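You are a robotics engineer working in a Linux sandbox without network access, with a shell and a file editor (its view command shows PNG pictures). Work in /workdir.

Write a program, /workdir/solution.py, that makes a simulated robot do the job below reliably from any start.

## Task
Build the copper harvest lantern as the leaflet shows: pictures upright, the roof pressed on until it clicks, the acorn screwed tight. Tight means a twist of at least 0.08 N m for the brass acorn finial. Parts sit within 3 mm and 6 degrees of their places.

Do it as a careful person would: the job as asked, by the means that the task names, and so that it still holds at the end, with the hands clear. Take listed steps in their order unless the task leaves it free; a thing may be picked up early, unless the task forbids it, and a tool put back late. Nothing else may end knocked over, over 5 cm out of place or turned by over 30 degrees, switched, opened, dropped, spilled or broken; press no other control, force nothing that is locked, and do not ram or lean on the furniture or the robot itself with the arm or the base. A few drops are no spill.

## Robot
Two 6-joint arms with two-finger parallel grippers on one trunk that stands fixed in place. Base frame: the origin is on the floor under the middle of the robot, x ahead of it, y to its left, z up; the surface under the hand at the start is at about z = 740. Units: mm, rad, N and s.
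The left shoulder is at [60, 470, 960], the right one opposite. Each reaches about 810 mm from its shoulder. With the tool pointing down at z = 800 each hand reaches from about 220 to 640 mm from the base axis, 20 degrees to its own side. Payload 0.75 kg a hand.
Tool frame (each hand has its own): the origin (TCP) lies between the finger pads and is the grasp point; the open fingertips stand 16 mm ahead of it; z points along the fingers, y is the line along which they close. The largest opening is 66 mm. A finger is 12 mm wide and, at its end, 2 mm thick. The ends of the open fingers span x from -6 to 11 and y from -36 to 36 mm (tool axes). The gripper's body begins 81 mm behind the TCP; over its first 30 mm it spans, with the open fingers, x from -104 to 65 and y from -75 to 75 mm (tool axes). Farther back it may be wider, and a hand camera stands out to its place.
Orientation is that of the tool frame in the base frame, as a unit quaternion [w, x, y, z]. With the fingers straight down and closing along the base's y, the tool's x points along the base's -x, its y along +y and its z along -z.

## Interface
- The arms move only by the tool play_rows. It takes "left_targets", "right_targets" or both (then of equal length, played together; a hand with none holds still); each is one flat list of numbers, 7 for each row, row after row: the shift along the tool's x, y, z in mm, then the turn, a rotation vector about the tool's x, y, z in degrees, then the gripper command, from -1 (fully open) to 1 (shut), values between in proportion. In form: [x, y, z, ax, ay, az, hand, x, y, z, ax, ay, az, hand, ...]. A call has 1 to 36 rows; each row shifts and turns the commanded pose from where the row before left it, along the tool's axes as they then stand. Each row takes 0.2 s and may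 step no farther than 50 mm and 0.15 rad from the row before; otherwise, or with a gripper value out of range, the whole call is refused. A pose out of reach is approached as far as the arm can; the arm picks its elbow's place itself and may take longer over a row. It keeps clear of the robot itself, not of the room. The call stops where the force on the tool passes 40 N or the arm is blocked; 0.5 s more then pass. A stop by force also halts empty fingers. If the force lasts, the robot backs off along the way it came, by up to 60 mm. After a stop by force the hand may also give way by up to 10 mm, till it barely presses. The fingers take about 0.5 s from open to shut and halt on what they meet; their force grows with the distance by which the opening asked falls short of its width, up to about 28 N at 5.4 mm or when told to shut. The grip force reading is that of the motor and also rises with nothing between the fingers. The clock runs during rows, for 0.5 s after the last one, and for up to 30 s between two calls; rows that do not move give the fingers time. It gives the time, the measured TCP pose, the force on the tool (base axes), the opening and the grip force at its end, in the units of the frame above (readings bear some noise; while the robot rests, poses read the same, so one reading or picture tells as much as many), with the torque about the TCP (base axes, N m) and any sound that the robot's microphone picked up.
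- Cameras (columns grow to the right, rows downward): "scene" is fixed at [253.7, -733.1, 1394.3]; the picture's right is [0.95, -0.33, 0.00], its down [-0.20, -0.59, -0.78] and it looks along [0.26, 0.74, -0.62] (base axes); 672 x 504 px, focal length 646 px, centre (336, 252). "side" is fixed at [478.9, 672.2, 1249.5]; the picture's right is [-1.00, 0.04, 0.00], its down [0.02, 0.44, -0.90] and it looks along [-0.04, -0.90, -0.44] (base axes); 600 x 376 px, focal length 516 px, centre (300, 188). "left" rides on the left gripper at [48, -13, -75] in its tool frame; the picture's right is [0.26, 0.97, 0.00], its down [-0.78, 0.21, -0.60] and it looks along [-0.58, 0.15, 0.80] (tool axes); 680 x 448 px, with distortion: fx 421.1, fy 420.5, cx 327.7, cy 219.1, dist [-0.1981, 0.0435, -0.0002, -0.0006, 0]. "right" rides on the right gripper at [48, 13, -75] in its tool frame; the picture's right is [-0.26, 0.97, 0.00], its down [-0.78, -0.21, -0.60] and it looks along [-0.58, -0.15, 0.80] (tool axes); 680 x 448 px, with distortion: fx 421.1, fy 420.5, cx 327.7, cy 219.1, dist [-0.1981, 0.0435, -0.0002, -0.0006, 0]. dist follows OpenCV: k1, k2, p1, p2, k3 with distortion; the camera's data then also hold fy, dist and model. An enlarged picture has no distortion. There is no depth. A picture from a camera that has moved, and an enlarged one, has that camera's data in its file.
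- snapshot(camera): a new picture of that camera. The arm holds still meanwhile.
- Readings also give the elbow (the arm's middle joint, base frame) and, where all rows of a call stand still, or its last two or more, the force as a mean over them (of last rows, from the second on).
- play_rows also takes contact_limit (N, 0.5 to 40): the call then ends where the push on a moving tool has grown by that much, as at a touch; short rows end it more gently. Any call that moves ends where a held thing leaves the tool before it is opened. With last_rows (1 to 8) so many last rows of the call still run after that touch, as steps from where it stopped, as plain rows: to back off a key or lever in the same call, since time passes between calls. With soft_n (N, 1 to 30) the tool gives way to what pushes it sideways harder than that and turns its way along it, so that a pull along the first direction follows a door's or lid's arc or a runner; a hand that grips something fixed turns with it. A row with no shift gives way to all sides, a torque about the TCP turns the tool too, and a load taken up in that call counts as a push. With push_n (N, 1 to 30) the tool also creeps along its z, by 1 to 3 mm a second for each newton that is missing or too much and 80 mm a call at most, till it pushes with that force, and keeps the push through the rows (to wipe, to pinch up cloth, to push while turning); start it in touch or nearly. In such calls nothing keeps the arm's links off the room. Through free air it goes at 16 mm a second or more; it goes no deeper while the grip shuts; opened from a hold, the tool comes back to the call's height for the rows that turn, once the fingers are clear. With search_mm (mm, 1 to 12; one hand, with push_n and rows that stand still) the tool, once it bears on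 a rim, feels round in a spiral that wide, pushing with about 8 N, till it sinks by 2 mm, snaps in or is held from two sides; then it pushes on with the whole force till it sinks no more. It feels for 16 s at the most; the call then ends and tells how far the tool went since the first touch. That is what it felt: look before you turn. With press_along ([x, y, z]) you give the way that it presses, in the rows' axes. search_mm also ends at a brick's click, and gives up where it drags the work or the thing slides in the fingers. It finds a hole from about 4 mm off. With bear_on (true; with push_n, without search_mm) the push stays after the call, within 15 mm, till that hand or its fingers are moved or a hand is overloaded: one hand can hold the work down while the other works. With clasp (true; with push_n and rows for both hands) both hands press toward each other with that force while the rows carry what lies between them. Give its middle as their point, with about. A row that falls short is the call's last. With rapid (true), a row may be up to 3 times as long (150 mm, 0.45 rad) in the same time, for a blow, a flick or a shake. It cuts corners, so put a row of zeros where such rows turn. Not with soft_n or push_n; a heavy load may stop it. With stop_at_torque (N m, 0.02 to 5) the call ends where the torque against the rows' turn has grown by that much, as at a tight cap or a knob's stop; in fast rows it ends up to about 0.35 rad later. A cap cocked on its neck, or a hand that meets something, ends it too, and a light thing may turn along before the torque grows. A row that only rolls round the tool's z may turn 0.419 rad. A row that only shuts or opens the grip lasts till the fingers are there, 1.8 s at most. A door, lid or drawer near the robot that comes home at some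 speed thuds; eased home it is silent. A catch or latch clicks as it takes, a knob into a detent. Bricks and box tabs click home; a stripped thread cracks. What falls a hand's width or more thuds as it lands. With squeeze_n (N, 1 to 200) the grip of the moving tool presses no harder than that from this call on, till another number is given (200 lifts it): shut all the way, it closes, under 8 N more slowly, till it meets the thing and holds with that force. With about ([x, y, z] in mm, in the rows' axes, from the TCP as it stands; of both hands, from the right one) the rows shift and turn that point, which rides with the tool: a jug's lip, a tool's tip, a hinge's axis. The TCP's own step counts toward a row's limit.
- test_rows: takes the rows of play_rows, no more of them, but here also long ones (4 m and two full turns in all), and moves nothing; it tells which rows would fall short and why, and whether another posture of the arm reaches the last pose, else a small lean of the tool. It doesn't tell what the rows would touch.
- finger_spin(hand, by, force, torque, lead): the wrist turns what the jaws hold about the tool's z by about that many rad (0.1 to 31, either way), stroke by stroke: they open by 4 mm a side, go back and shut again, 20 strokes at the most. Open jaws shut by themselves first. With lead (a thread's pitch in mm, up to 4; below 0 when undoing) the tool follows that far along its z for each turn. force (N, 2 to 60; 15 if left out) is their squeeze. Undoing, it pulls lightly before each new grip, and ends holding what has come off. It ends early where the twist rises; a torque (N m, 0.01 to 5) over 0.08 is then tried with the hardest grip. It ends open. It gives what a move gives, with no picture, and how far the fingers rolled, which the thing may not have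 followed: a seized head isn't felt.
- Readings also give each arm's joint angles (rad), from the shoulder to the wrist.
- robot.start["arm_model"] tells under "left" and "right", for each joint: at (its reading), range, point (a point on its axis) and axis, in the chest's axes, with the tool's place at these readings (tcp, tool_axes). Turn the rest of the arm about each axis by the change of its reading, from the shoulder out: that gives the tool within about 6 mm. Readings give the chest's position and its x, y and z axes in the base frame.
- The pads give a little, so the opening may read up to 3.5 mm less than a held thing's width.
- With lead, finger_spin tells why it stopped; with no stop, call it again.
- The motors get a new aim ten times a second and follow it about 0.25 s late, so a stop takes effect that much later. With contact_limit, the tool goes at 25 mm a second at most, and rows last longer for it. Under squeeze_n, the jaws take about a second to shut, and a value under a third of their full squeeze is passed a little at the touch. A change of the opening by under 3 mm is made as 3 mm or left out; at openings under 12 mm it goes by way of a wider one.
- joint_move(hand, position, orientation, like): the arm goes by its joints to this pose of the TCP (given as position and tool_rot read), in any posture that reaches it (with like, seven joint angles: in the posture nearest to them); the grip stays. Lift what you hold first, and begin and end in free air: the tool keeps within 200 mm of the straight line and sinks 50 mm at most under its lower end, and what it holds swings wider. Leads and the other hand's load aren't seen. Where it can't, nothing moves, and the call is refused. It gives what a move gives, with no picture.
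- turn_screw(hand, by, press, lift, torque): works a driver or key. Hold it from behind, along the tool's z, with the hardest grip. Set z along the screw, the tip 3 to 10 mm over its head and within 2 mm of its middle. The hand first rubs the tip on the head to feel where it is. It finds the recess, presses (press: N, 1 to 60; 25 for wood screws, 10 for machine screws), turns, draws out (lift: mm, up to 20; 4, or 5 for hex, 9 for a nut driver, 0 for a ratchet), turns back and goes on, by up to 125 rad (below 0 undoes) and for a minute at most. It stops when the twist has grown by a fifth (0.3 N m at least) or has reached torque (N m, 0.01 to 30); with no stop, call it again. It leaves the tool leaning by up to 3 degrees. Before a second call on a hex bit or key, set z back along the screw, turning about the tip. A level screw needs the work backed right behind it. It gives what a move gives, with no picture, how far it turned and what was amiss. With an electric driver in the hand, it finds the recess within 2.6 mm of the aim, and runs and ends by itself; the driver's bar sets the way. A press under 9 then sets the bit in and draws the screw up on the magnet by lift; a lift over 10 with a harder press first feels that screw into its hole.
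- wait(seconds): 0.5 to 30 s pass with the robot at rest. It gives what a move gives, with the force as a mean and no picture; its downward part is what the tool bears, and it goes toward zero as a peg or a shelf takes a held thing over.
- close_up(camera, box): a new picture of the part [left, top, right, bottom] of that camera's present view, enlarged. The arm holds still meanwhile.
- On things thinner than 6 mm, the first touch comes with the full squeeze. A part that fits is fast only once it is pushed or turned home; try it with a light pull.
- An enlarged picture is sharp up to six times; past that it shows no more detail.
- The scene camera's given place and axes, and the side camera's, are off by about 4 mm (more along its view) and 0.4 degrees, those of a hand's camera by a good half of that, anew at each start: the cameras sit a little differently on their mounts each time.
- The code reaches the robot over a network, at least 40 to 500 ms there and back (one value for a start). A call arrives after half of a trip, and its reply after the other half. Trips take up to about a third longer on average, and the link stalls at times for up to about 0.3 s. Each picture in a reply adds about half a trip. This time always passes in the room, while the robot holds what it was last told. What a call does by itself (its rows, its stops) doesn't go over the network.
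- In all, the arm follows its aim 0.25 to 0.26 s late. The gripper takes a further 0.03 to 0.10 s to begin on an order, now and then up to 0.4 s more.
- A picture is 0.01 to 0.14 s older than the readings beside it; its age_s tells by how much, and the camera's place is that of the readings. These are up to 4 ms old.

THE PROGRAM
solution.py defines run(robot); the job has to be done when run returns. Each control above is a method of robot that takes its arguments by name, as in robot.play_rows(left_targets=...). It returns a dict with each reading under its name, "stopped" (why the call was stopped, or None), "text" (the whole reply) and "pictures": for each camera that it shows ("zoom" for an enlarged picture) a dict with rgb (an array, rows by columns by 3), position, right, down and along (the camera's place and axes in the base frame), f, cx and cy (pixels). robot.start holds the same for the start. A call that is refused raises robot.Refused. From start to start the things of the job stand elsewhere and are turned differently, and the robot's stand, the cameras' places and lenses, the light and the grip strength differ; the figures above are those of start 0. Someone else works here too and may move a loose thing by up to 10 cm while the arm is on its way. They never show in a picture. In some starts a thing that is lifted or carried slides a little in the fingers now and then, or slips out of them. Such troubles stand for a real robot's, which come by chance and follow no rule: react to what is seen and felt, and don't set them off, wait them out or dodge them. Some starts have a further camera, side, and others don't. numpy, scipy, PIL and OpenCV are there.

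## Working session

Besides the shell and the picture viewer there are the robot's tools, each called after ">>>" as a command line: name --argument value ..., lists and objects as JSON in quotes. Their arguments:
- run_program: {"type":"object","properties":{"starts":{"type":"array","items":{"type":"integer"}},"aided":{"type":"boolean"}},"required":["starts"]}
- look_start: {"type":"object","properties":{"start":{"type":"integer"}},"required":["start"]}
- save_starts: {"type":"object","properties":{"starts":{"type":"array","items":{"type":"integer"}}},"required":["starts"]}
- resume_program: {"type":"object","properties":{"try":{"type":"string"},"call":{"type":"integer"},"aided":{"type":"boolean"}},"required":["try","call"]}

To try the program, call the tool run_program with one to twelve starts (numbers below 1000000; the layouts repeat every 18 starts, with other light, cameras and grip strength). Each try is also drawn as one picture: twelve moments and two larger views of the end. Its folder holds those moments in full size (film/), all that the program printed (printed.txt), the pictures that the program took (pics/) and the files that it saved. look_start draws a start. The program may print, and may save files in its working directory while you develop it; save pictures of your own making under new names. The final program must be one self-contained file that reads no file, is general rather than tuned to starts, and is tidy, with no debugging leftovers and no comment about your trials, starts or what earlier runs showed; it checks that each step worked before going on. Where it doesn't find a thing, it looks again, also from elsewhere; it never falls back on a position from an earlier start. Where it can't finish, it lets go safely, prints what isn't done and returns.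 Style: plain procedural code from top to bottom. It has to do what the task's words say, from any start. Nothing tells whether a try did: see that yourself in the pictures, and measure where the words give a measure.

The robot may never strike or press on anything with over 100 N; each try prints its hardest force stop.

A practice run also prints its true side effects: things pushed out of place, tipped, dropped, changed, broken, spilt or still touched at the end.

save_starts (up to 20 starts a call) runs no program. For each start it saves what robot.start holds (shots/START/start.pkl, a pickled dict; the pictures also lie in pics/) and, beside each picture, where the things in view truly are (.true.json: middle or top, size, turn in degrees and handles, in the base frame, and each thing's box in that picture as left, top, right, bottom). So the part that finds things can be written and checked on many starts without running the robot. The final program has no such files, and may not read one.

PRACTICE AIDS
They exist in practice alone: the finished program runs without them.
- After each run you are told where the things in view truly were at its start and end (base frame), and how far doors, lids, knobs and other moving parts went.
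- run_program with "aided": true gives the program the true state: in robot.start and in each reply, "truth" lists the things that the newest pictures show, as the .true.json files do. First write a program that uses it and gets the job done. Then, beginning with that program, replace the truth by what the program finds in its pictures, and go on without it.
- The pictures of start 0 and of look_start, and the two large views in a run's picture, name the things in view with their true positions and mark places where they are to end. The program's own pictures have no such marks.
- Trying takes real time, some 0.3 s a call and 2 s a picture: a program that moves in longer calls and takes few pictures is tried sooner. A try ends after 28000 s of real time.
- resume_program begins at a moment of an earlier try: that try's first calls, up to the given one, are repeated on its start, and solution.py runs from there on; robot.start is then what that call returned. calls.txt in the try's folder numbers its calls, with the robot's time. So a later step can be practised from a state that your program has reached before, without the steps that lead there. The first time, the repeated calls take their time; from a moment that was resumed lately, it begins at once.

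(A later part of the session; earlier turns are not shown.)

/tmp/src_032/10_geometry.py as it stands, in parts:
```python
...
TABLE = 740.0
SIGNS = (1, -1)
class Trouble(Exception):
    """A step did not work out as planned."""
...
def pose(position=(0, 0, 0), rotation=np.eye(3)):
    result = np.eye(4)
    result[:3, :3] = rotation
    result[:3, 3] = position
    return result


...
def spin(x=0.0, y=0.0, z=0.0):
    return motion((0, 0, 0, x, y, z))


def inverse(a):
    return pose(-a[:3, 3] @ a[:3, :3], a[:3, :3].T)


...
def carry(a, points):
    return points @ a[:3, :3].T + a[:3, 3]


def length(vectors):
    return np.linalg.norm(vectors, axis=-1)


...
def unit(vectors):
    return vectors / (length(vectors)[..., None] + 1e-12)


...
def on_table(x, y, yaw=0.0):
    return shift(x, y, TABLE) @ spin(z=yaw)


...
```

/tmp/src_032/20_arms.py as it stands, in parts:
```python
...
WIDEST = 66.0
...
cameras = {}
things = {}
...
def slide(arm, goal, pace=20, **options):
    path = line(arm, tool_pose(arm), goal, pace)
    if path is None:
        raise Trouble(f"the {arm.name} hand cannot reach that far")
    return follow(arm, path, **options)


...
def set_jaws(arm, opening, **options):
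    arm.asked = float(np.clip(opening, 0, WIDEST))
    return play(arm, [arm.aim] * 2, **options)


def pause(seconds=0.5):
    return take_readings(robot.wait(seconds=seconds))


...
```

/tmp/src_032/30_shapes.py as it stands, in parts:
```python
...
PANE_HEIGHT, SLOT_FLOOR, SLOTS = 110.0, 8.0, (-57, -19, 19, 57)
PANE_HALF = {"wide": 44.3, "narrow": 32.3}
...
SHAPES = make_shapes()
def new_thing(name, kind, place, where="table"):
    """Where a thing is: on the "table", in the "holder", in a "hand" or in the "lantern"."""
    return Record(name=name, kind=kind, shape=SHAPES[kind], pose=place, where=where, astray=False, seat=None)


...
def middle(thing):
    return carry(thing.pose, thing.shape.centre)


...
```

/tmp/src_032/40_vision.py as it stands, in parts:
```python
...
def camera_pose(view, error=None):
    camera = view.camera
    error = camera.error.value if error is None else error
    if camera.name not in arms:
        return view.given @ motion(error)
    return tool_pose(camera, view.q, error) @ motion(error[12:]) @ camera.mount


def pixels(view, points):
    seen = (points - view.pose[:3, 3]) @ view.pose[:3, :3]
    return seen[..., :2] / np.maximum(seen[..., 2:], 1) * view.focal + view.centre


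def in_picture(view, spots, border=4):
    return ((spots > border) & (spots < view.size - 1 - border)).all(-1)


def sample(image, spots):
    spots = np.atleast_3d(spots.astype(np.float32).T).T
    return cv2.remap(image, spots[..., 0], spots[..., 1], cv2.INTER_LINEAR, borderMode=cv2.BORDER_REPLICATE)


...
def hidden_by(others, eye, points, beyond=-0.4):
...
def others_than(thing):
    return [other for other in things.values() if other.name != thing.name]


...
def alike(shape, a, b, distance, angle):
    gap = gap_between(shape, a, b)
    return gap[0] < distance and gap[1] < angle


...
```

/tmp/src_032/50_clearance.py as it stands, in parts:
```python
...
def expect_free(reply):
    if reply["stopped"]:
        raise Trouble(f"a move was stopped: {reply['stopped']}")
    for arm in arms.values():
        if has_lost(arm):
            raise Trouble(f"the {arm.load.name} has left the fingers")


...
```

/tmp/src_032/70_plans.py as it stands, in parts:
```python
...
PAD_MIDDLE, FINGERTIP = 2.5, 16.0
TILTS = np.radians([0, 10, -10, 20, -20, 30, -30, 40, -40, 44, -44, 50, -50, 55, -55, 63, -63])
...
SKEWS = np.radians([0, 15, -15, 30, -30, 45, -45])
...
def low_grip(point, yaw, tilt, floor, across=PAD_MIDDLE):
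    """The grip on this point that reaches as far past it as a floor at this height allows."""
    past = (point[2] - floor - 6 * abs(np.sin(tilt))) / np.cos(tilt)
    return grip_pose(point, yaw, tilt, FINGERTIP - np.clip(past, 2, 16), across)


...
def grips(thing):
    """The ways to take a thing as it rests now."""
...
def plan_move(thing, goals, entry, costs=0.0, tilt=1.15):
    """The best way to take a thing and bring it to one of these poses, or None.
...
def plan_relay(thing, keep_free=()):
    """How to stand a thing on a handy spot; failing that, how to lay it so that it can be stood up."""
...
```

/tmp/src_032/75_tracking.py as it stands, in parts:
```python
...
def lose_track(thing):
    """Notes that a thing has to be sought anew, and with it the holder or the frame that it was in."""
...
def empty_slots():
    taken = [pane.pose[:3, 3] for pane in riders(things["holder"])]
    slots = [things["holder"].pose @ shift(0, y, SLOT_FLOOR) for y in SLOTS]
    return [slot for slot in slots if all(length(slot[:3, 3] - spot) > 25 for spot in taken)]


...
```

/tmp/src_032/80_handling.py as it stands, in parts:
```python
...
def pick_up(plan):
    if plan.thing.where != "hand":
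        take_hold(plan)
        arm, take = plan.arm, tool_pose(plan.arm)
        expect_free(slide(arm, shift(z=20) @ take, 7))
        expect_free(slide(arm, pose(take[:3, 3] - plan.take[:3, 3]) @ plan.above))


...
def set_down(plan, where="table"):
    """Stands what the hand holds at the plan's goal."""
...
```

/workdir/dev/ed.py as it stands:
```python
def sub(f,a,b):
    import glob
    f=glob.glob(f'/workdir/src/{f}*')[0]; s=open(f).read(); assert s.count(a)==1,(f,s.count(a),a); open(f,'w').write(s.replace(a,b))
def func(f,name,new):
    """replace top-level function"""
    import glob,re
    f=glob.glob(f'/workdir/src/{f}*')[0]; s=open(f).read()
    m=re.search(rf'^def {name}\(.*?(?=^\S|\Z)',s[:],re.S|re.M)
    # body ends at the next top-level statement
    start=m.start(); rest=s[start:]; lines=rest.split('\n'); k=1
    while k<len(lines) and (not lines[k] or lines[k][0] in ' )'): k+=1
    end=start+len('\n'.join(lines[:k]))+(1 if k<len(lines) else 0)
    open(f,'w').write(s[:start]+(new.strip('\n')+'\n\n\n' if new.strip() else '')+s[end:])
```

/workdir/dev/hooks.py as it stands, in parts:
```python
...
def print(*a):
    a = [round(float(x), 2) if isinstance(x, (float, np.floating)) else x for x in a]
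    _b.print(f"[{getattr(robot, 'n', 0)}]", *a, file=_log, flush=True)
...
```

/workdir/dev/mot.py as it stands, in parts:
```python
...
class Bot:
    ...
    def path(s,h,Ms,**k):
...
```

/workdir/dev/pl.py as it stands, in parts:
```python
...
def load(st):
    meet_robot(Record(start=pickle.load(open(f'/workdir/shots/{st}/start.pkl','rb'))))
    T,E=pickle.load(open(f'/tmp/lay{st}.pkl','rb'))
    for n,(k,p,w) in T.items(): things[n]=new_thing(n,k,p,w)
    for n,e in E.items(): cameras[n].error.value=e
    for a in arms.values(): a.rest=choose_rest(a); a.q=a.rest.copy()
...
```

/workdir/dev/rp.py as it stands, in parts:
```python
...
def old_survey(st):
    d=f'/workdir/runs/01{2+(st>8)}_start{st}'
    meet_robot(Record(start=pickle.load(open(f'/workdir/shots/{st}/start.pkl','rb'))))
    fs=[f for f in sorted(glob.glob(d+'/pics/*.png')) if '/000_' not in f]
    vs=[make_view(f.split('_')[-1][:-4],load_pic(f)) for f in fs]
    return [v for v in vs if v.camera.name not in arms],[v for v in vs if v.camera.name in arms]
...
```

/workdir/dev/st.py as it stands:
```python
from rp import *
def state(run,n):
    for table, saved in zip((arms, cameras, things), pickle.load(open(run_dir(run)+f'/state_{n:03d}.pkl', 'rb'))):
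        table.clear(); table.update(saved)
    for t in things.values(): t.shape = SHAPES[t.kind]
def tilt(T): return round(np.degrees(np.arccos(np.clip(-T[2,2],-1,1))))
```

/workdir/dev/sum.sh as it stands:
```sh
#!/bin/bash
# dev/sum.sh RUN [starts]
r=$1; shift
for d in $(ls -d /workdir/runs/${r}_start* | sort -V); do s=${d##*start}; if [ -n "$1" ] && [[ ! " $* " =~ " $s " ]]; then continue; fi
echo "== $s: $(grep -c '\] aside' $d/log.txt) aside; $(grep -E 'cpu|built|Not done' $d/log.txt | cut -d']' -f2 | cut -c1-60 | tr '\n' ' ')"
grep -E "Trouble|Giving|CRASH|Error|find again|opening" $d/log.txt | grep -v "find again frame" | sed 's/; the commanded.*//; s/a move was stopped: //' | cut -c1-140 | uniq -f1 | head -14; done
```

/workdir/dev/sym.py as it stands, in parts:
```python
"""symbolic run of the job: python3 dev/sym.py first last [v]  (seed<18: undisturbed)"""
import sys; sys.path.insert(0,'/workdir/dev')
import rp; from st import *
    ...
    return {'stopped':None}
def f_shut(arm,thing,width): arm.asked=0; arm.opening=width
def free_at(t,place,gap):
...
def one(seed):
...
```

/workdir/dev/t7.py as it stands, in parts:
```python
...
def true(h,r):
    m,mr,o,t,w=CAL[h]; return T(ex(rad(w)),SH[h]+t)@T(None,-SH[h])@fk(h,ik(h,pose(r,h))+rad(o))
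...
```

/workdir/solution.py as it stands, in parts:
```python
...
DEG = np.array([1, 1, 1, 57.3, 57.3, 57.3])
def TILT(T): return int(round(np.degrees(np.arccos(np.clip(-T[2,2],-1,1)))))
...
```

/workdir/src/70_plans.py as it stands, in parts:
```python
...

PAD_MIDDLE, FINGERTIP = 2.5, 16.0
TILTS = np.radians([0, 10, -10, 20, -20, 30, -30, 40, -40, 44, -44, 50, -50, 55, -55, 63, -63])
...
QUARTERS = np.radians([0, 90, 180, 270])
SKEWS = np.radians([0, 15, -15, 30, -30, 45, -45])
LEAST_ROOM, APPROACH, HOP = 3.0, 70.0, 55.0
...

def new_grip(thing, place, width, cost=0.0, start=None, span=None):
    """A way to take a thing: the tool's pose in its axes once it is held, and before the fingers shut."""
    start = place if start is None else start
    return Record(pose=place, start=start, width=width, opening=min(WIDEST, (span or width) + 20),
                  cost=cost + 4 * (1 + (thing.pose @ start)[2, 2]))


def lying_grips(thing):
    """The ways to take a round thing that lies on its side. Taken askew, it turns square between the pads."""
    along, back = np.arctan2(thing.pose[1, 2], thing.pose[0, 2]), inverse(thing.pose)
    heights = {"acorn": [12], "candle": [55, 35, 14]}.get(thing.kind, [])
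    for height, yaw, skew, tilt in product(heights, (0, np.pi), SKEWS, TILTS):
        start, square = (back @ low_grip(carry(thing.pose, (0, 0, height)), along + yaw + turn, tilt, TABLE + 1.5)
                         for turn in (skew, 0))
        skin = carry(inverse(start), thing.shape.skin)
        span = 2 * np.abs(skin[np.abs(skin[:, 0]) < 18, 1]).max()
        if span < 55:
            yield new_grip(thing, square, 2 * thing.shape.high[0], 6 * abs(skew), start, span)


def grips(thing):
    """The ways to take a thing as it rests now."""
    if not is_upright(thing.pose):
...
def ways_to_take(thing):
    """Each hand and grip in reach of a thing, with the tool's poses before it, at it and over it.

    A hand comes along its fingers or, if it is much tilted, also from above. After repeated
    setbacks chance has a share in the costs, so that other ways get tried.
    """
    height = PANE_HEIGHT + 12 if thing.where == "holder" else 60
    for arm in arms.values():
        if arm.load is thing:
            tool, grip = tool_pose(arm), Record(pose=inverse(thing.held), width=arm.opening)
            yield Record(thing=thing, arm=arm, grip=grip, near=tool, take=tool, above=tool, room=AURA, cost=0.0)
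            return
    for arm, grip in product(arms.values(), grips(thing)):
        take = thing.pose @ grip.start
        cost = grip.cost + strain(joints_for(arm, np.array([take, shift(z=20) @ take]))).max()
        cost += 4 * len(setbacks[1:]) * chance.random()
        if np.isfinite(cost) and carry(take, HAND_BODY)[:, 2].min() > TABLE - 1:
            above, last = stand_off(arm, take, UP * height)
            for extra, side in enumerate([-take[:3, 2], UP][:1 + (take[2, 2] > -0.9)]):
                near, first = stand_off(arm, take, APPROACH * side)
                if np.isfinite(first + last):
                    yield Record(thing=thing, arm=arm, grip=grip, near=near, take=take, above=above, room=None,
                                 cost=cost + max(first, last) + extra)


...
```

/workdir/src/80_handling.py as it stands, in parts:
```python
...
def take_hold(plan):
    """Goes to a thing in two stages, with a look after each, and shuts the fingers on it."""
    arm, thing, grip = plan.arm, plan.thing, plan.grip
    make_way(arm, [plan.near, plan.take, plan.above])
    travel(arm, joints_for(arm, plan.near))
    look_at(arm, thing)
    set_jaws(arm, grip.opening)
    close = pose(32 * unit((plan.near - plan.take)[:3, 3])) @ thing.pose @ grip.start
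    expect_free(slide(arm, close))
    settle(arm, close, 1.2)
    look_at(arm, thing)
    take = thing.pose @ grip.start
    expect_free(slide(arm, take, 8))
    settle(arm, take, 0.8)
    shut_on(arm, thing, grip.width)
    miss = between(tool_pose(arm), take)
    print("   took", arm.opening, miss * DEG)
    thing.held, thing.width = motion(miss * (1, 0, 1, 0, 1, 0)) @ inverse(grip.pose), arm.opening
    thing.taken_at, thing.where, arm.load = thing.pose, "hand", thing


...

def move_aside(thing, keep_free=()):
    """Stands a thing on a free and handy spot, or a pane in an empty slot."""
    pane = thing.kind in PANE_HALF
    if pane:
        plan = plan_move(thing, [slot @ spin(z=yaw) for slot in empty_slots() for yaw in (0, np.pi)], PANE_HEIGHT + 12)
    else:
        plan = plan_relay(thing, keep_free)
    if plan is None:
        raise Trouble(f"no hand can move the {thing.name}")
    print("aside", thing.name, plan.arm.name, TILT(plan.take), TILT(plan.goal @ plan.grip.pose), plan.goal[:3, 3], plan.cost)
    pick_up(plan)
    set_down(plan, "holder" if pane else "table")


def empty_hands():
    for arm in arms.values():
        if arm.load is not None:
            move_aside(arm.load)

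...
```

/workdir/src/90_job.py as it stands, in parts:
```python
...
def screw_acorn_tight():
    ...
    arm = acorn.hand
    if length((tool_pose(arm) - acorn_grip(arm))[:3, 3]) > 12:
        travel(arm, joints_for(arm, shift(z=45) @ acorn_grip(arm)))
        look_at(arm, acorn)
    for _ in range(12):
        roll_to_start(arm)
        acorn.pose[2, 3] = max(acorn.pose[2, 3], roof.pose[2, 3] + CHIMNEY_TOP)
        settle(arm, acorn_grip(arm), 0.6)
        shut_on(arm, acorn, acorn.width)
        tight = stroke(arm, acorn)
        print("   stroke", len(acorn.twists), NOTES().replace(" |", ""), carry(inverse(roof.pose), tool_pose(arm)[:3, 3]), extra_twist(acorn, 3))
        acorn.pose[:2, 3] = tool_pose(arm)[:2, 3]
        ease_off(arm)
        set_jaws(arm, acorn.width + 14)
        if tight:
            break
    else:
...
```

>>> run_program --starts '[36,37,38,39,40,41,42,44,45,48,49,50]'

```text
start 36: the program ran to its end; ended at 1447 s after 913 calls; force stops 0; side effects: none; picture: runs/032_start36/film.png
truly, at the start (base frame, mm): copper lantern frame middle [433.0, -64.0, 804.0], turned -108.0 degrees; slim flameless candle middle [303.0, -191.0, 787.0], turned 74.0 degrees; red berry ring middle [483.0, 68.0, 746.0], turned 41.0 degrees; wide pumpkin pane middle [543.0, -274.0, 803.0], turned -110.0 degrees; wide pumpkin pane middle [471.0, -248.0, 803.0], turned -110.0 degrees; narrow leaf pane middle [507.0, -261.0, 803.0], turned -110.0 degrees; narrow leaf pane middle [436.0, -234.0, 803.0], turned -110.0 degrees; copper lantern roof middle [625.0, 83.0, 772.0], turned -98.0 degrees; brass acorn finial middle [638.0, -207.0, 752.0], turned 47.0 degrees; pane holder middle [491.0, -255.0, 752.0], turned -110.0 degrees
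truly, at the end (base frame, mm): copper lantern frame middle [305.0, -34.0, 804.0], turned -114.0 degrees; slim flameless candle middle [305.0, -34.0, 803.0], turned -161.0 degrees; red berry ring middle [306.0, -34.0, 768.0], turned -62.0 degrees; wide pumpkin pane middle [338.0, -49.0, 811.0], turned 66.0 degrees; wide pumpkin pane middle [272.0, -19.0, 811.0], turned -114.0 degrees; narrow leaf pane middle [285.0, -77.0, 811.0], turned -24.0 degrees; narrow leaf pane middle [325.0, 10.0, 811.0], turned 156.0 degrees; copper lantern roof middle [305.0, -34.0, 894.0], turned -114.0 degrees; brass acorn finial middle [305.0, -34.0, 936.0], turned 166.0 degrees

start 37: the program ran to its end; ended at 1326 s after 900 calls; force stops 0; side effects: none; picture: runs/032_start37/film.png
truly, at the start (base frame, mm): copper lantern frame middle [458.0, 52.0, 804.0], turned -42.0 degrees; slim flameless candle middle [276.0, 93.0, 787.0], turned -42.0 degrees; red berry ring middle [551.0, 213.0, 746.0], turned 6.0 degrees; wide pumpkin pane middle [588.0, -102.0, 803.0], turned -81.0 degrees; wide pumpkin pane middle [513.0, -113.0, 803.0], turned -81.0 degrees; narrow leaf pane middle [550.0, -107.0, 803.0], turned -81.0 degrees; narrow leaf pane middle [475.0, -119.0, 803.0], turned -81.0 degrees; copper lantern roof middle [536.0, 405.0, 772.0], turned -162.0 degrees; brass acorn finial middle [579.0, 22.0, 752.0], turned 39.0 degrees; pane holder middle [534.0, -110.0, 752.0], turned -81.0 degrees
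truly, at the end (base frame, mm): copper lantern frame middle [299.0, -36.0, 804.0], turned -42.0 degrees; slim flameless candle middle [298.0, -36.0, 803.0], turned 20.0 degrees; red berry ring middle [299.0, -36.0, 768.0], turned -141.0 degrees; wide pumpkin pane middle [274.0, -62.0, 811.0], turned 138.0 degrees; wide pumpkin pane middle [323.0, -9.0, 811.0], turned -42.0 degrees; narrow leaf pane middle [263.0, -3.0, 811.0], turned 48.0 degrees; narrow leaf pane middle [334.0, -68.0, 811.0], turned 48.0 degrees; copper lantern roof middle [299.0, -36.0, 894.0], turned 137.0 degrees; brass acorn finial middle [299.0, -36.0, 936.0], turned 117.0 degrees

start 38: the program ran to its end; ended at 1433 s after 911 calls; force stops 0; side effects: none; picture: runs/032_start38/film.png
truly, at the start (base frame, mm): copper lantern frame middle [476.0, 32.0, 804.0], turned 67.0 degrees; slim flameless candle middle [333.0, 217.0, 787.0], turned -83.0 degrees; red berry ring middle [333.0, -15.0, 746.0], turned -74.0 degrees; wide pumpkin pane middle [471.0, -141.0, 803.0], turned -97.0 degrees; wide pumpkin pane middle [396.0, -133.0, 803.0], turned -97.0 degrees; narrow leaf pane middle [433.0, -137.0, 803.0], turned -97.0 degrees; narrow leaf pane middle [358.0, -128.0, 803.0], turned -97.0 degrees; copper lantern roof middle [485.0, 267.0, 772.0], turned 151.0 degrees; brass acorn finial middle [574.0, -119.0, 752.0], turned 55.0 degrees; pane holder middle [417.0, -135.0, 752.0], turned -97.0 degrees
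truly, at the end (base frame, mm): copper lantern frame middle [282.0, -22.0, 804.0], turned 63.0 degrees; slim flameless candle middle [282.0, -21.0, 803.0], turned -25.0 degrees; red berry ring middle [283.0, -21.0, 768.0], turned -115.0 degrees; wide pumpkin pane middle [251.0, -5.0, 811.0], turned 63.0 degrees; wide pumpkin pane middle [315.0, -38.0, 811.0], turned -117.0 degrees; narrow leaf pane middle [260.0, -64.0, 811.0], turned -27.0 degrees; narrow leaf pane middle [304.0, 21.0, 811.0], turned 153.0 degrees; copper lantern roof middle [282.0, -22.0, 894.0], turned 63.0 degrees; brass acorn finial middle [282.0, -22.0, 936.0], turned 18.0 degrees

start 39: the program ran to its end; ended at 1554 s after 992 calls; force stops 0; side effects: none; picture: runs/032_start39/film.png
truly, at the start (base frame, mm): copper lantern frame middle [329.0, 78.0, 804.0], turned 114.0 degrees; slim flameless candle middle [545.0, -132.0, 787.0], turned 30.0 degrees; red berry ring middle [403.0, -146.0, 746.0], turned -143.0 degrees; wide pumpkin pane middle [606.0, -299.0, 803.0], turned -99.0 degrees; wide pumpkin pane middle [531.0, -288.0, 803.0], turned -99.0 degrees; narrow leaf pane middle [568.0, -293.0, 803.0], turned -99.0 degrees; narrow leaf pane middle [493.0, -282.0, 803.0], turned -99.0 degrees; copper lantern roof middle [556.0, 107.0, 772.0], turned -75.0 degrees; brass acorn finial middle [464.0, -45.0, 752.0], turned -86.0 degrees; pane holder middle [551.0, -291.0, 752.0], turned -99.0 degrees; lantern leaflet middle [758.0, -168.0, 873.0], turned -88.0 degrees
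truly, at the end (base frame, mm): copper lantern frame middle [282.0, -29.0, 804.0], turned 112.0 degrees; slim flameless candle middle [282.0, -29.0, 803.0], turned 94.0 degrees; red berry ring middle [282.0, -29.0, 768.0], turned -21.0 degrees; wide pumpkin pane middle [249.0, -42.0, 811.0], turned -68.0 degrees; wide pumpkin pane middle [316.0, -15.0, 811.0], turned -68.0 degrees; narrow leaf pane middle [300.0, -73.0, 811.0], turned 22.0 degrees; narrow leaf pane middle [264.0, 16.0, 811.0], turned -158.0 degrees; copper lantern roof middle [282.0, -29.0, 894.0], turned -68.0 degrees; brass acorn finial middle [282.0, -29.0, 936.0], turned 46.0 degrees

start 40: the program ran to its end; ended at 1445 s after 859 calls; force stops 0; side effects: none; picture: runs/032_start40/film.png
truly, at the start (base frame, mm): copper lantern frame middle [586.0, -120.0, 804.0], turned 34.0 degrees; slim flameless candle middle [446.0, -115.0, 787.0], turned -41.0 degrees; red berry ring middle [356.0, 189.0, 746.0], turned -36.0 degrees; wide pumpkin pane middle [579.0, -284.0, 803.0], turned -74.0 degrees; wide pumpkin pane middle [506.0, -304.0, 803.0], turned -74.0 degrees; narrow leaf pane middle [542.0, -294.0, 803.0], turned -74.0 degrees; narrow leaf pane middle [469.0, -315.0, 803.0], turned -74.0 degrees; copper lantern roof middle [541.0, 175.0, 772.0], turned 152.0 degrees; brass acorn finial middle [418.0, 7.0, 752.0], turned -177.0 degrees; pane holder middle [526.0, -299.0, 752.0], turned -74.0 degrees
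truly, at the end (base frame, mm): copper lantern frame middle [294.0, -42.0, 804.0], turned 33.0 degrees; slim flameless candle middle [294.0, -42.0, 803.0], turned -13.0 degrees; red berry ring middle [294.0, -42.0, 768.0], turned 66.0 degrees; wide pumpkin pane middle [274.0, -12.0, 811.0], turned 33.0 degrees; wide pumpkin pane middle [313.0, -72.0, 811.0], turned 33.0 degrees; narrow leaf pane middle [254.0, -68.0, 811.0], turned -57.0 degrees; narrow leaf pane middle [334.0, -16.0, 811.0], turned -57.0 degrees; copper lantern roof middle [294.0, -42.0, 894.0], turned -147.0 degrees; brass acorn finial middle [413.0, 100.0, 758.0], turned -156.0 degrees

start 41: the program ran to its end; ended at 1338 s after 854 calls; force stops 0; side effects: none; picture: runs/032_start41/film.png
truly, at the start (base frame, mm): copper lantern frame middle [407.0, 41.0, 804.0], turned -132.0 degrees; slim flameless candle middle [601.0, -100.0, 787.0], turned 83.0 degrees; red berry ring middle [374.0, 259.0, 746.0], turned -169.0 degrees; wide pumpkin pane middle [448.0, -189.0, 803.0], turned -115.0 degrees; wide pumpkin pane middle [379.0, -157.0, 803.0], turned -115.0 degrees; narrow leaf pane middle [413.0, -173.0, 803.0], turned -115.0 degrees; narrow leaf pane middle [344.0, -141.0, 803.0], turned -115.0 degrees; copper lantern roof middle [608.0, 277.0, 772.0], turned 67.0 degrees; brass acorn finial middle [576.0, 42.0, 752.0], turned -139.0 degrees; pane holder middle [398.0, -166.0, 752.0], turned -115.0 degrees
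truly, at the end (base frame, mm): copper lantern frame middle [303.0, -10.0, 804.0], turned -130.0 degrees; slim flameless candle middle [304.0, -10.0, 803.0], turned 129.0 degrees; red berry ring middle [304.0, -10.0, 768.0], turned -122.0 degrees; wide pumpkin pane middle [331.0, -33.0, 811.0], turned -130.0 degrees; wide pumpkin pane middle [275.0, 13.0, 811.0], turned -130.0 degrees; narrow leaf pane middle [273.0, -47.0, 811.0], turned -40.0 degrees; narrow leaf pane middle [334.0, 27.0, 811.0], turned 140.0 degrees; copper lantern roof middle [303.0, -10.0, 894.0], turned 50.0 degrees; brass acorn finial middle [574.0, 51.0, 752.0], turned 143.0 degrees

start 42: the program ran to its end; ended at 1331 s after 893 calls; force stops 0; side effects: none; picture: runs/032_start42/film.png
truly, at the start (base frame, mm): copper lantern frame middle [501.0, 47.0, 804.0], turned -84.0 degrees; slim flameless candle middle [566.0, -207.0, 787.0], turned 51.0 degrees; red berry ring middle [495.0, 190.0, 746.0], turned -21.0 degrees; wide pumpkin pane middle [457.0, -183.0, 803.0], turned -77.0 degrees; wide pumpkin pane middle [383.0, -200.0, 803.0], turned -77.0 degrees; narrow leaf pane middle [420.0, -192.0, 803.0], turned -77.0 degrees; narrow leaf pane middle [346.0, -209.0, 803.0], turned -77.0 degrees; copper lantern roof middle [360.0, 67.0, 772.0], turned 82.0 degrees; brass acorn finial middle [430.0, -75.0, 752.0], turned -124.0 degrees; pane holder middle [403.0, -196.0, 752.0], turned -77.0 degrees
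truly, at the end (base frame, mm): copper lantern frame middle [284.0, -30.0, 804.0], turned -92.0 degrees; slim flameless candle middle [284.0, -31.0, 803.0], turned 119.0 degrees; red berry ring middle [284.0, -31.0, 768.0], turned -140.0 degrees; wide pumpkin pane middle [248.0, -29.0, 811.0], turned 88.0 degrees; wide pumpkin pane middle [319.0, -31.0, 811.0], turned 88.0 degrees; narrow leaf pane middle [282.0, -78.0, 811.0], turned -2.0 degrees; narrow leaf pane middle [286.0, 18.0, 811.0], turned -2.0 degrees; copper lantern roof middle [284.0, -30.0, 894.0], turned -92.0 degrees; brass acorn finial middle [284.0, -30.0, 936.0], turned -28.0 degrees

start 44: the program ran to its end; ended at 1217 s after 809 calls; force stops 0; side effects: none; picture: runs/032_start44/film.png
truly, at the start (base frame, mm): copper lantern frame middle [641.0, 336.0, 804.0], turned 30.0 degrees; slim flameless candle middle [640.0, -31.0, 787.0], turned 99.0 degrees; red berry ring middle [454.0, 206.0, 746.0], turned -143.0 degrees; wide pumpkin pane middle [533.0, -150.0, 803.0], turned -92.0 degrees; wide pumpkin pane middle [457.0, -148.0, 803.0], turned -92.0 degrees; narrow leaf pane middle [495.0, -149.0, 803.0], turned -92.0 degrees; narrow leaf pane middle [419.0, -147.0, 803.0], turned -92.0 degrees; copper lantern roof middle [382.0, 51.0, 772.0], turned -4.0 degrees; brass acorn finial middle [371.0, 248.0, 752.0], turned 92.0 degrees
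truly, at the end (base frame, mm): copper lantern frame middle [284.0, -19.0, 804.0], turned 21.0 degrees; slim flameless candle middle [284.0, -20.0, 803.0], turned -99.0 degrees; red berry ring middle [284.0, -19.0, 768.0], turned -107.0 degrees; wide pumpkin pane middle [297.0, -53.0, 811.0], turned 21.0 degrees; wide pumpkin pane middle [272.0, 15.0, 811.0], turned 21.0 degrees; narrow leaf pane middle [240.0, -37.0, 811.0], turned -69.0 degrees; narrow leaf pane middle [329.0, -2.0, 811.0], turned 111.0 degrees; copper lantern roof middle [284.0, -19.0, 894.0], turned 21.0 degrees; brass acorn finial middle [284.0, -19.0, 936.0], turned 122.0 degrees

start 45: the program ran to its end; ended at 1632 s after 1020 calls; force stops 0; side effects: none; picture: runs/032_start45/film.png
truly, at the start (base frame, mm): copper lantern frame middle [356.0, 41.0, 804.0], turned 162.0 degrees; slim flameless candle middle [510.0, 150.0, 787.0], turned 163.0 degrees; red berry ring middle [305.0, 226.0, 746.0], turned -93.0 degrees; wide pumpkin pane middle [632.0, -29.0, 803.0], turned -105.0 degrees; wide pumpkin pane middle [559.0, -9.0, 803.0], turned -105.0 degrees; narrow leaf pane middle [596.0, -19.0, 803.0], turned -105.0 degrees; narrow leaf pane middle [522.0, 1.0, 803.0], turned -105.0 degrees; copper lantern roof middle [502.0, 301.0, 772.0], turned 78.0 degrees; brass acorn finial middle [540.0, -179.0, 752.0], turned -154.0 degrees; pane holder middle [579.0, -15.0, 752.0], turned -105.0 degrees
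truly, at the end (base frame, mm): copper lantern frame middle [309.0, -182.0, 804.0], turned 158.0 degrees; slim flameless candle middle [309.0, -182.0, 803.0], turned -32.0 degrees; red berry ring middle [310.0, -182.0, 768.0], turned 119.0 degrees; wide pumpkin pane middle [295.0, -215.0, 811.0], turned -23.0 degrees; wide pumpkin pane middle [323.0, -148.0, 811.0], turned 158.0 degrees; narrow leaf pane middle [354.0, -200.0, 811.0], turned -112.0 degrees; narrow leaf pane middle [265.0, -164.0, 811.0], turned 68.0 degrees; copper lantern roof middle [309.0, -182.0, 894.0], turned -22.0 degrees; brass acorn finial middle [309.0, -182.0, 936.0], turned -167.0 degrees

start 48: the program ran to its end; ended at 1552 s after 829 calls; force stops 0; side effects: none; picture: runs/032_start48/film.png
truly, at the start (base frame, mm): copper lantern frame middle [252.0, 204.0, 804.0], turned -33.0 degrees; slim flameless candle middle [456.0, 231.0, 787.0], turned -135.0 degrees; red berry ring middle [601.0, 304.0, 746.0], turned 2.0 degrees; wide pumpkin pane middle [448.0, 12.0, 803.0], turned -93.0 degrees; wide pumpkin pane middle [372.0, 15.0, 803.0], turned -93.0 degrees; narrow leaf pane middle [410.0, 13.0, 803.0], turned -93.0 degrees; narrow leaf pane middle [334.0, 17.0, 803.0], turned -93.0 degrees; copper lantern roof middle [369.0, 450.0, 772.0], turned -173.0 degrees; brass acorn finial middle [596.0, 72.0, 752.0], turned 97.0 degrees; pane holder middle [393.0, 14.0, 752.0], turned -93.0 degrees
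truly, at the end (base frame, mm): copper lantern frame middle [291.0, 190.0, 804.0], turned -37.0 degrees; slim flameless candle middle [291.0, 190.0, 803.0], turned -179.0 degrees; red berry ring middle [291.0, 191.0, 768.0], turned -149.0 degrees; wide pumpkin pane middle [312.0, 219.0, 811.0], turned 143.0 degrees; wide pumpkin pane middle [270.0, 162.0, 811.0], turned -37.0 degrees; narrow leaf pane middle [253.0, 220.0, 811.0], turned 53.0 degrees; narrow leaf pane middle [330.0, 161.0, 811.0], turned -127.0 degrees; copper lantern roof middle [291.0, 190.0, 894.0], turned 143.0 degrees; brass acorn finial middle [291.0, 190.0, 936.0], turned 139.0 degrees

start 49: the program ran to its end; ended at 1336 s after 872 calls; force stops 0; side effects: none; picture: runs/032_start49/film.png
truly, at the start (base frame, mm): copper lantern frame middle [563.0, 38.0, 804.0], turned -13.0 degrees; slim flameless candle middle [284.0, 20.0, 787.0], turned -95.0 degrees; red berry ring middle [432.0, 227.0, 746.0], turned 146.0 degrees; wide pumpkin pane middle [471.0, -188.0, 803.0], turned -79.0 degrees; wide pumpkin pane middle [397.0, -203.0, 803.0], turned -79.0 degrees; narrow leaf pane middle [434.0, -195.0, 803.0], turned -79.0 degrees; narrow leaf pane middle [359.0, -210.0, 803.0], turned -79.0 degrees; copper lantern roof middle [589.0, 267.0, 772.0], turned -148.0 degrees; brass acorn finial middle [390.0, 94.0, 752.0], turned 94.0 degrees; pane holder middle [417.0, -198.0, 752.0], turned -79.0 degrees
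truly, at the end (base frame, mm): copper lantern frame middle [297.0, -25.0, 804.0], turned -21.0 degrees; slim flameless candle middle [297.0, -25.0, 803.0], turned 58.0 degrees; red berry ring middle [296.0, -25.0, 768.0], turned -127.0 degrees; wide pumpkin pane middle [283.0, -58.0, 811.0], turned 159.0 degrees; wide pumpkin pane middle [309.0, 9.0, 811.0], turned -21.0 degrees; narrow leaf pane middle [252.0, -7.0, 811.0], turned 69.0 degrees; narrow leaf pane middle [341.0, -42.0, 811.0], turned 69.0 degrees; copper lantern roof middle [297.0, -25.0, 894.0], turned 159.0 degrees; brass acorn finial middle [297.0, -25.0, 936.0], turned -89.0 degrees

start 50: the program ran to its end; ended at 1245 s after 824 calls; force stops 0; side effects: none; picture: runs/032_start50/film.png
truly, at the start (base frame, mm): copper lantern frame middle [313.0, -72.0, 804.0], turned 141.0 degrees; slim flameless candle middle [633.0, 304.0, 787.0], turned -134.0 degrees; red berry ring middle [492.0, 293.0, 746.0], turned 152.0 degrees; wide pumpkin pane middle [558.0, -236.0, 803.0], turned -119.0 degrees; wide pumpkin pane middle [492.0, -200.0, 803.0], turned -119.0 degrees; narrow leaf pane middle [525.0, -218.0, 803.0], turned -119.0 degrees; narrow leaf pane middle [458.0, -181.0, 803.0], turned -119.0 degrees; copper lantern roof middle [514.0, 91.0, 772.0], turned -142.0 degrees; brass acorn finial middle [407.0, 154.0, 752.0], turned -147.0 degrees; pane holder middle [510.0, -210.0, 752.0], turned -119.0 degrees
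truly, at the end (base frame, mm): copper lantern frame middle [311.0, -25.0, 804.0], turned 119.0 degrees; slim flameless candle middle [311.0, -25.0, 803.0], turned -173.0 degrees; red berry ring middle [312.0, -27.0, 768.0], turned 0.0 degrees; wide pumpkin pane middle [279.0, -43.0, 811.0], turned 119.0 degrees; wide pumpkin pane middle [342.0, -7.0, 811.0], turned 119.0 degrees; narrow leaf pane middle [334.0, -67.0, 811.0], turned -151.0 degrees; narrow leaf pane middle [287.0, 17.0, 811.0], turned -151.0 degrees; copper lantern roof middle [311.0, -25.0, 894.0], turned 119.0 degrees; brass acorn finial middle [311.0, -25.0, 936.0], turned -36.0 degrees
```

```bash
cd /workdir; dev/sum.sh 032
```

```text
== 36: 4 aside;  The lantern is built.  cpu 127 
[473]    opening 31.6 26.5
[473] Trouble: the acorn is not between the fingers.
[511]    find again acorn 0.86 [ 637.83 -222.08  754.33] table
[528]    opening 31.3 26.5
[528] Trouble: the acorn is not between the fingers.
[566]    find again acorn 0.86 [ 636.2  -222.53  754.6 ] table
[584]    opening 31.3 26.5
[584] Trouble: the acorn is not between the fingers.
[623]    find again acorn 0.85 [ 640.61 -221.8   754.32] table
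== 37: 2 aside;  The lantern is built.  cpu 148 
== 38: 4 aside;  The lantern is built.  cpu 151 
[542]    opening 32.4 26.5
[542] Trouble: the acorn is not between the fingers.
[579]    find again acorn 0.93 [ 579.65 -135.6   754.3 ] table
== 39: 5 aside;  The lantern is built.  cpu 127 
[510]    opening 31.5 26.5
[510] Trouble: the acorn is not between the fingers.
[548]    find again acorn 0.94 [482.29 -33.54 754.32] table
[567]    opening 31.9 26.5
[567] Trouble: the acorn is not between the fingers.
[605]    find again acorn 0.93 [483.24 -33.83 754.33] table
[621]    opening 31.5 26.5
[621] Trouble: the acorn is not between the fingers.
[659]    find again acorn 0.94 [482.72 -32.47 754.31] table
[673]    opening 31.2 26.5
[673] Trouble: the acorn is not between the fingers.
[711]    find again acorn 0.95 [485.7  -35.16 754.41] table
== 40: 8 aside;  Not done: screw the acorn on tight.  cpu 132 
[529]    opening 29.6 26.5
[529] Trouble: the acorn is not between the fingers.
[568]    find again acorn 0.88 [424.51  -9.66 754.85] table
[582]    opening 30.0 26.5
[582] Trouble: the acorn is not between the fingers.
[620]    find again acorn 0.93 [423.85  -9.41 755.03] table
[632]    opening 29.6 26.5
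[632] Trouble: the acorn is not between the fingers.
[670]    find again acorn 0.92 [423.87  -8.88 755.17] table
[683]    opening 29.6 26.5
[683] Trouble: the acorn is not between the fingers.
[722]    find again acorn 0.92 [419.19  -9.87 755.31] table
[734]    opening 29.6 26.5
[734] Trouble: the acorn is not between the fingers.
== 41: 7 aside;  Not done: screw the acorn on tight.  cpu 121 
[570]    opening 31.4 26.5
[570] Trouble: the acorn is not between the fingers.
[610]    find again acorn 0.94 [584.27  54.09 754.3 ] table
[625]    opening 31.5 26.5
[625] Trouble: the acorn is not between the fingers.
[665]    find again acorn 0.93 [584.24  54.65 754.31] table
[682]    opening 31.1 26.5
[682] Trouble: the acorn is not between the fingers.
[721]    find again acorn 0.93 [577.49  63.28 754.29] table
[735]    opening 31.1 26.5
[735] Trouble: the acorn is not between the fingers.
[774]    find again acorn 0.93 [580.09  62.14 754.29] table
[789]    opening 31.1 26.5
[789] Trouble: the acorn is not between the fingers.
== 42: 4 aside;  The lantern is built.  cpu 137 
== 44: 3 aside;  The lantern is built.  cpu 117 
== 45: 6 aside;  The lantern is built.  cpu 164 
[120] Trouble: the frame is not where it was.
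[689]    opening 31.7 26.5
[689] Trouble: the acorn is not between the fingers.
[728]    find again acorn 0.92 [ 557.35 -169.33  754.31] table
== 48: 2 aside;  The lantern is built.  cpu 119 
[496] Trouble: stopped in row 5 (left hand): the held thing left the tool
[534]    find again acorn 0.93 [526.17 201.19 754.32] table
== 49: 2 aside;  The lantern is built.  cpu 132 
[113] Trouble: stopped in row 5 (left hand): the held thing left the tool
[151]    find again candle 0.86 [318.78 161.22 739.57] table
== 50: 1 aside;  The lantern is built.  cpu 151 
```

```bash
cd /workdir && python3 - <<'EOF'
import sys; sys.path.insert(0,'/workdir/dev')
from ed import *
func('70','new_grip','''
def new_grip(thing, place, width, cost=0.0, squarer=()):
    """A way to take a thing: the tool's pose in its axes, and the squarer grips into which it may turn."""
    return Record(pose=place, width=width, opening=min(WIDEST, width + 20), squarer=squarer,
                  cost=cost + 4 * (1 + (thing.pose @ place)[2, 2]))
''')
func('70','lying_grips','''
def lying_grips(thing):
    """The ways to take a round thing that lies on its side, square to its axis or askew."""
    along, corners = np.arctan2(thing.pose[1, 2], thing.pose[0, 2]), np.vstack([one.corners for one in thing.shape.solids])
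    heights = {"acorn": [12], "candle": [55, 35, 14]}.get(thing.kind, [])
    for height, yaw, tilt, sign in product(heights, (0, np.pi), TILTS, SIGNS):
        row = ()
        for skew in SKEWS:
            tool = low_grip(carry(thing.pose, (0, 0, height)), along + yaw + sign * skew, tilt, TABLE + 1.5)
            place = inverse(thing.pose) @ tool
            width = np.ptp(carry(inverse(place), corners)[:, 1])
            if width < 48:
                row += (new_grip(thing, place, width, 8 * skew, row),)
        yield from row[sign < 0:]
''')
sub('70','SKEWS = np.radians([0, 15, -15, 30, -30, 45, -45])','SKEWS = np.radians([0, 15, 30, 45])')
sub('70','        take = thing.pose @ grip.start\n','        take = thing.pose @ grip.pose\n')
sub('80','@ thing.pose @ grip.start\n    expect_free(slide(arm, close))','@ thing.pose @ grip.pose\n    expect_free(slide(arm, close))')
sub('80','    take = thing.pose @ grip.start\n','    take = thing.pose @ grip.pose\n')
func('80','shut_on','''
def shut_on(arm, thing, widths):
    """Shuts the fingers on a thing, and tells which of these widths it has between them."""
    set_jaws(arm, 0)
    pause()
    if not max(1.5, min(widths) - 6) < arm.opening < max(widths) + 3:
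        print("   opening", arm.opening, widths)
        lose_track(thing)
        raise Trouble(f"the {thing.name} is not between the fingers")
    return np.abs(np.array(widths) - PAD_GIVE - arm.opening).argmin()
''')
sub('80','''    shut_on(arm, thing, grip.width)
''','''    outcomes = [grip, *grip.squarer]
    grip = outcomes[shut_on(arm, thing, [one.width for one in outcomes])]
''')
sub('80','print("   took", arm.opening, miss * DEG)','print("   took", arm.opening, miss * DEG, np.round([one.width for one in outcomes], 1) if outcomes[1:] else "")')
sub('90','shut_on(arm, acorn, acorn.width)','shut_on(arm, acorn, [acorn.width])')
sub('70','PAD_MIDDLE, FINGERTIP = 2.5, 16.0','PAD_MIDDLE, PAD_GIVE, FINGERTIP = 2.5, 0.8, 16.0')
func('80','move_aside','''
def move_aside(thing, keep_free=()):
    """Stands a thing on a free and handy spot, or a pane in an empty slot."""
    def plan_aside():
        if thing.kind not in PANE_HALF:
            return plan_relay(thing, keep_free)
        return plan_move(thing, [slot @ spin(z=yaw) for slot in empty_slots() for yaw in (0, np.pi)], PANE_HEIGHT + 12)

    plan = plan_aside()
    if plan is None:
        raise Trouble(f"no hand can move the {thing.name}")
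    print("aside", thing.name, plan.arm.name, TILT(plan.take), TILT(plan.goal @ plan.grip.pose), plan.goal[:3, 3], plan.cost)
    pick_up(plan)
    if not alike(thing.shape, thing.held, inverse(plan.grip.pose), 10, 0.1):
        plan = plan_aside() or plan
        print("   anew", TILT(plan.goal @ plan.grip.pose), plan.goal[:3, 3], plan.cost)
    set_down(plan, "holder" if thing.kind in PANE_HALF else "table")
''')
s=open('/workdir/dev/sym.py').read()
s=s.replace("def f_shut(arm,thing,width): arm.asked=0; arm.opening=width","def f_shut(arm,thing,widths):\n    k=0 if S.r.random()<.6 else S.r.integers(len(widths)); arm.asked=0; arm.opening=widths[k]; return k")
open('/workdir/dev/sym.py','w').write(s)
EOF
python3 - <<'EOF'
import sys; sys.path.insert(0,'/workdir/dev')
from st import *
t=new_thing('acorn','acorn',on_table(400,0)@SHAPES['acorn'].rests[0]); g=list(grips(t)); print(len(g),[round(x.width,1) for x in g[:7]])
t=new_thing('candle','candle',on_table(400,0)@SHAPES['candle'].rests[1]); g=list(grips(t)); print(len(g),[round(x.width,1) for x in g[:7]])
EOF
(python3 dev/sym.py 0 8 > /tmp/s1.txt 2>&1 &); python3 dev/sym.py 9 17 2>&1 | cut -c1-200; sleep 15; cut -c1-200 /tmp/s1.txt
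```

```text
238 [np.float64(26.5), np.float64(28.7), np.float64(31.9), np.float64(33.5), np.float64(28.7), np.float64(31.9), np.float64(33.5)]
102 [np.float64(40.0), np.float64(40.0), np.float64(40.0), np.float64(40.0), np.float64(40.0), np.float64(40.0), np.float64(40.0)]
9 9 ok   43s [280. -90.] aside 4  lower_to<set_in<set_pane_in:frame
10 10 ok   33s [280. -30.] aside 3 
11 11 ok   42s [280. -30.] aside 3 
12 12 ok   19s [290. 200.] aside 1 
13 13 ok   26s [280. -30.] aside 2 
14 14 ok   20s [290. -30.] aside 1 
15 15 ok   22s [280. -30.] aside 1 
16 16 ok   37s [370. -90.] aside 3 
17 17 ok   25s [290. -30.] aside 2 
0 0 ok   23s [290. -30.] aside 2 
1 1 ok   25s [300. -20.] aside 2 
2 2 ok   30s [280. -40.] aside 3 
3 3 ok   19s [280. -30.] aside 1 
4 4 ok   25s [280. -30.] aside 3 
5 5 ok   29s [290. -20.] aside 3 
6 6 ok   25s [280. -30.] aside 3 
7 7 ok   22s [280. -10.] aside 2 
8 8 ok   22s [290. -20.] aside 3 
```

```bash
cd /workdir && python3 - <<'EOF'
import json,glob,cv2,numpy as np
ims=[]
for st in range(18):
    f=glob.glob(f'shots/{st}/pics/*scene.png')[0]; T=json.load(open(f[:-4]+'.true.json'))
    T=T if isinstance(T,list) else T.get('things',T)
    b=np.array([[v for k,v in t.items() if 'box' in k][0] for t in T if 'pane' in str(t.get('name'))])
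    im=cv2.imread(f); c=(b[:,:2].min(0)+b[:,2:].max(0))/2
    ims.append(cv2.resize(cv2.getRectSubPix(im,(130,130),tuple(map(float,c))),(300,300),interpolation=cv2.INTER_CUBIC))
cv2.imwrite('/tmp/m.png',np.vstack([np.hstack(ims[k:k+6]) for k in (0,6,12)]))
EOF
for s in 36 37 38 39 42 44 45 48 49 50; do grep stroke runs/032_start$s/log.txt | tail -1 | sed 's/.*stroke//' | awk '{n=NF; printf "%s:", $1; for(i=(n>16?n-16:2);i<=n;i++) printf " %s",$i; print ""}'; done
```

```text
112: 0.28 0.27 [-2.69 1.36 79.12] 0.13
112: 0.26 0.38 [-0.92 -2.39 79.88] 0.16
114: 0.09 0.11 0.13 0.08 0.13 0.14 0.11 0.10 0.11 0.14 0.18 0.29 0.40 [-3.98 -1.41 79.21] 0.17
112: 0.20 0.22 0.21 0.35 [-1.04 0.57 78.49] 0.15
112: 0.34 [ 0.19 -2.95 79.16] 0.13
117: 0.10 0.11 0.14 0.20 0.23 0.24 0.38 [-3.59 6.16 80.36] 0.17
115: 0.25 [ 1.71 -1.16 79.79] 0.12
119: 0.16 0.18 0.23 0.42 [ 4.01 -0.77 79.63] 0.16
112: 0.14 0.24 0.24 0.29 [ 6.4 2.55 79.02] 0.12
120: 0.21 0.26 0.24 0.48 [ 0.78 9.4 79.91] 0.21
```

View /tmp/m.png

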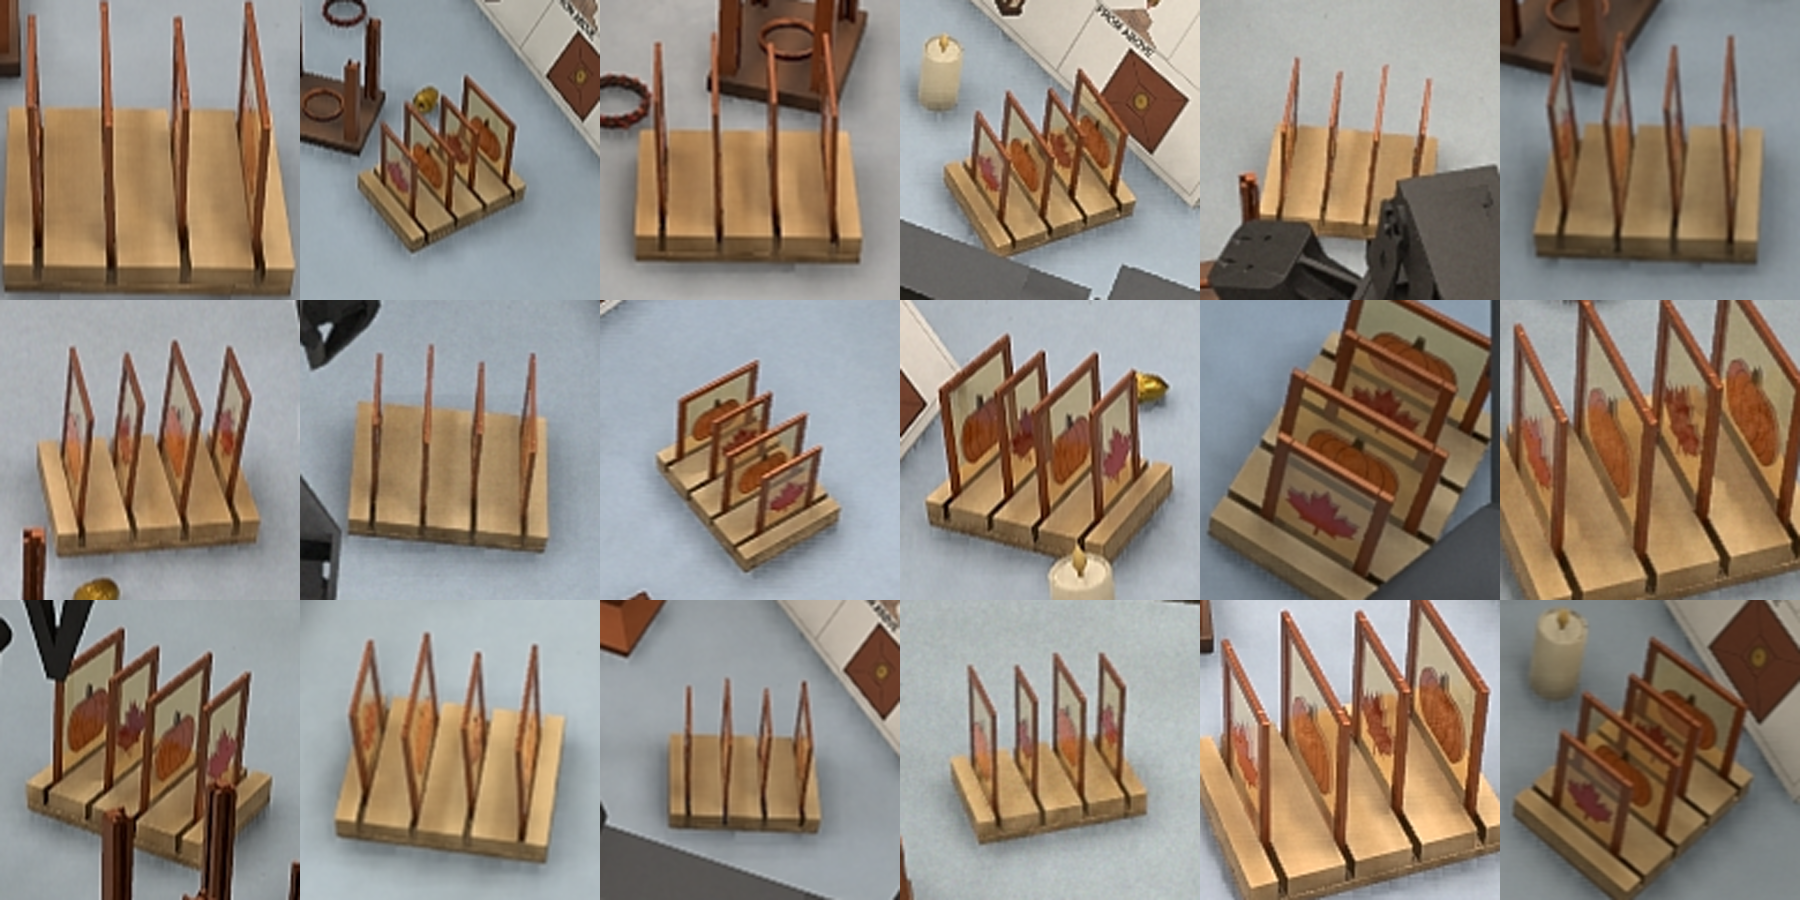

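```bash
cd /workdir && cat > dev/up.py <<'EOF'
from st import *
rows=[]
for st in range(18):
    fixed,moving=old_survey(st); T,E=pickle.load(open(f'/workdir/dev/lay/lay{st}.pkl','rb'))
    for n,(k,p,w) in T.items(): things[n]=new_thing(n,k,p,w)
    for n,e in E.items(): cameras[n].error.value=e
    views=fixed+moving
    for v in views: v.pose=camera_pose(v)
    row=[]
    for t in [t for t in things.values() if t.kind in PANE_HALF]:
        g=np.stack(np.meshgrid(np.linspace(-45,45,90),[0],np.linspace(110,0,110),indexing='ij'),-1)[:,0].transpose(1,0,2); P=carry(t.pose,g)
        few=P[20:90:6,20:70:8].reshape(-1,3)
        def merit(v):
            s=pixels(v,few); eye=v.pose[:3,3]
            ok=in_picture(v,s)&(sample(v.robot,s)[0]<.5)
            return ok.mean()**3*(1.25-hidden_by(others_than(t),eye,few).mean())*abs(unit(eye-middle(t))@t.pose[:3,1])*v.focal[0]/length(eye-middle(t))
        v=max(views,key=merit); row.append((sample(v.rgb,pixels(v,P))-12).clip(0,255)[...,::-1])
    rows.append(np.pad(np.hstack(row),((0,6),(0,20),(0,0))))
cv2.imwrite('/tmp/m.png',cv2.resize(np.vstack([np.hstack(rows[k:k+3]) for k in range(0,18,3)]),None,fx=1.4,fy=1.4))
EOF
cd dev && python3 up.py
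```

```text
[ WARN:0@8.526] global loadsave.cpp:1063 imwrite_ Unsupported depth image for selected encoder is fallbacked to CV_8U.
```

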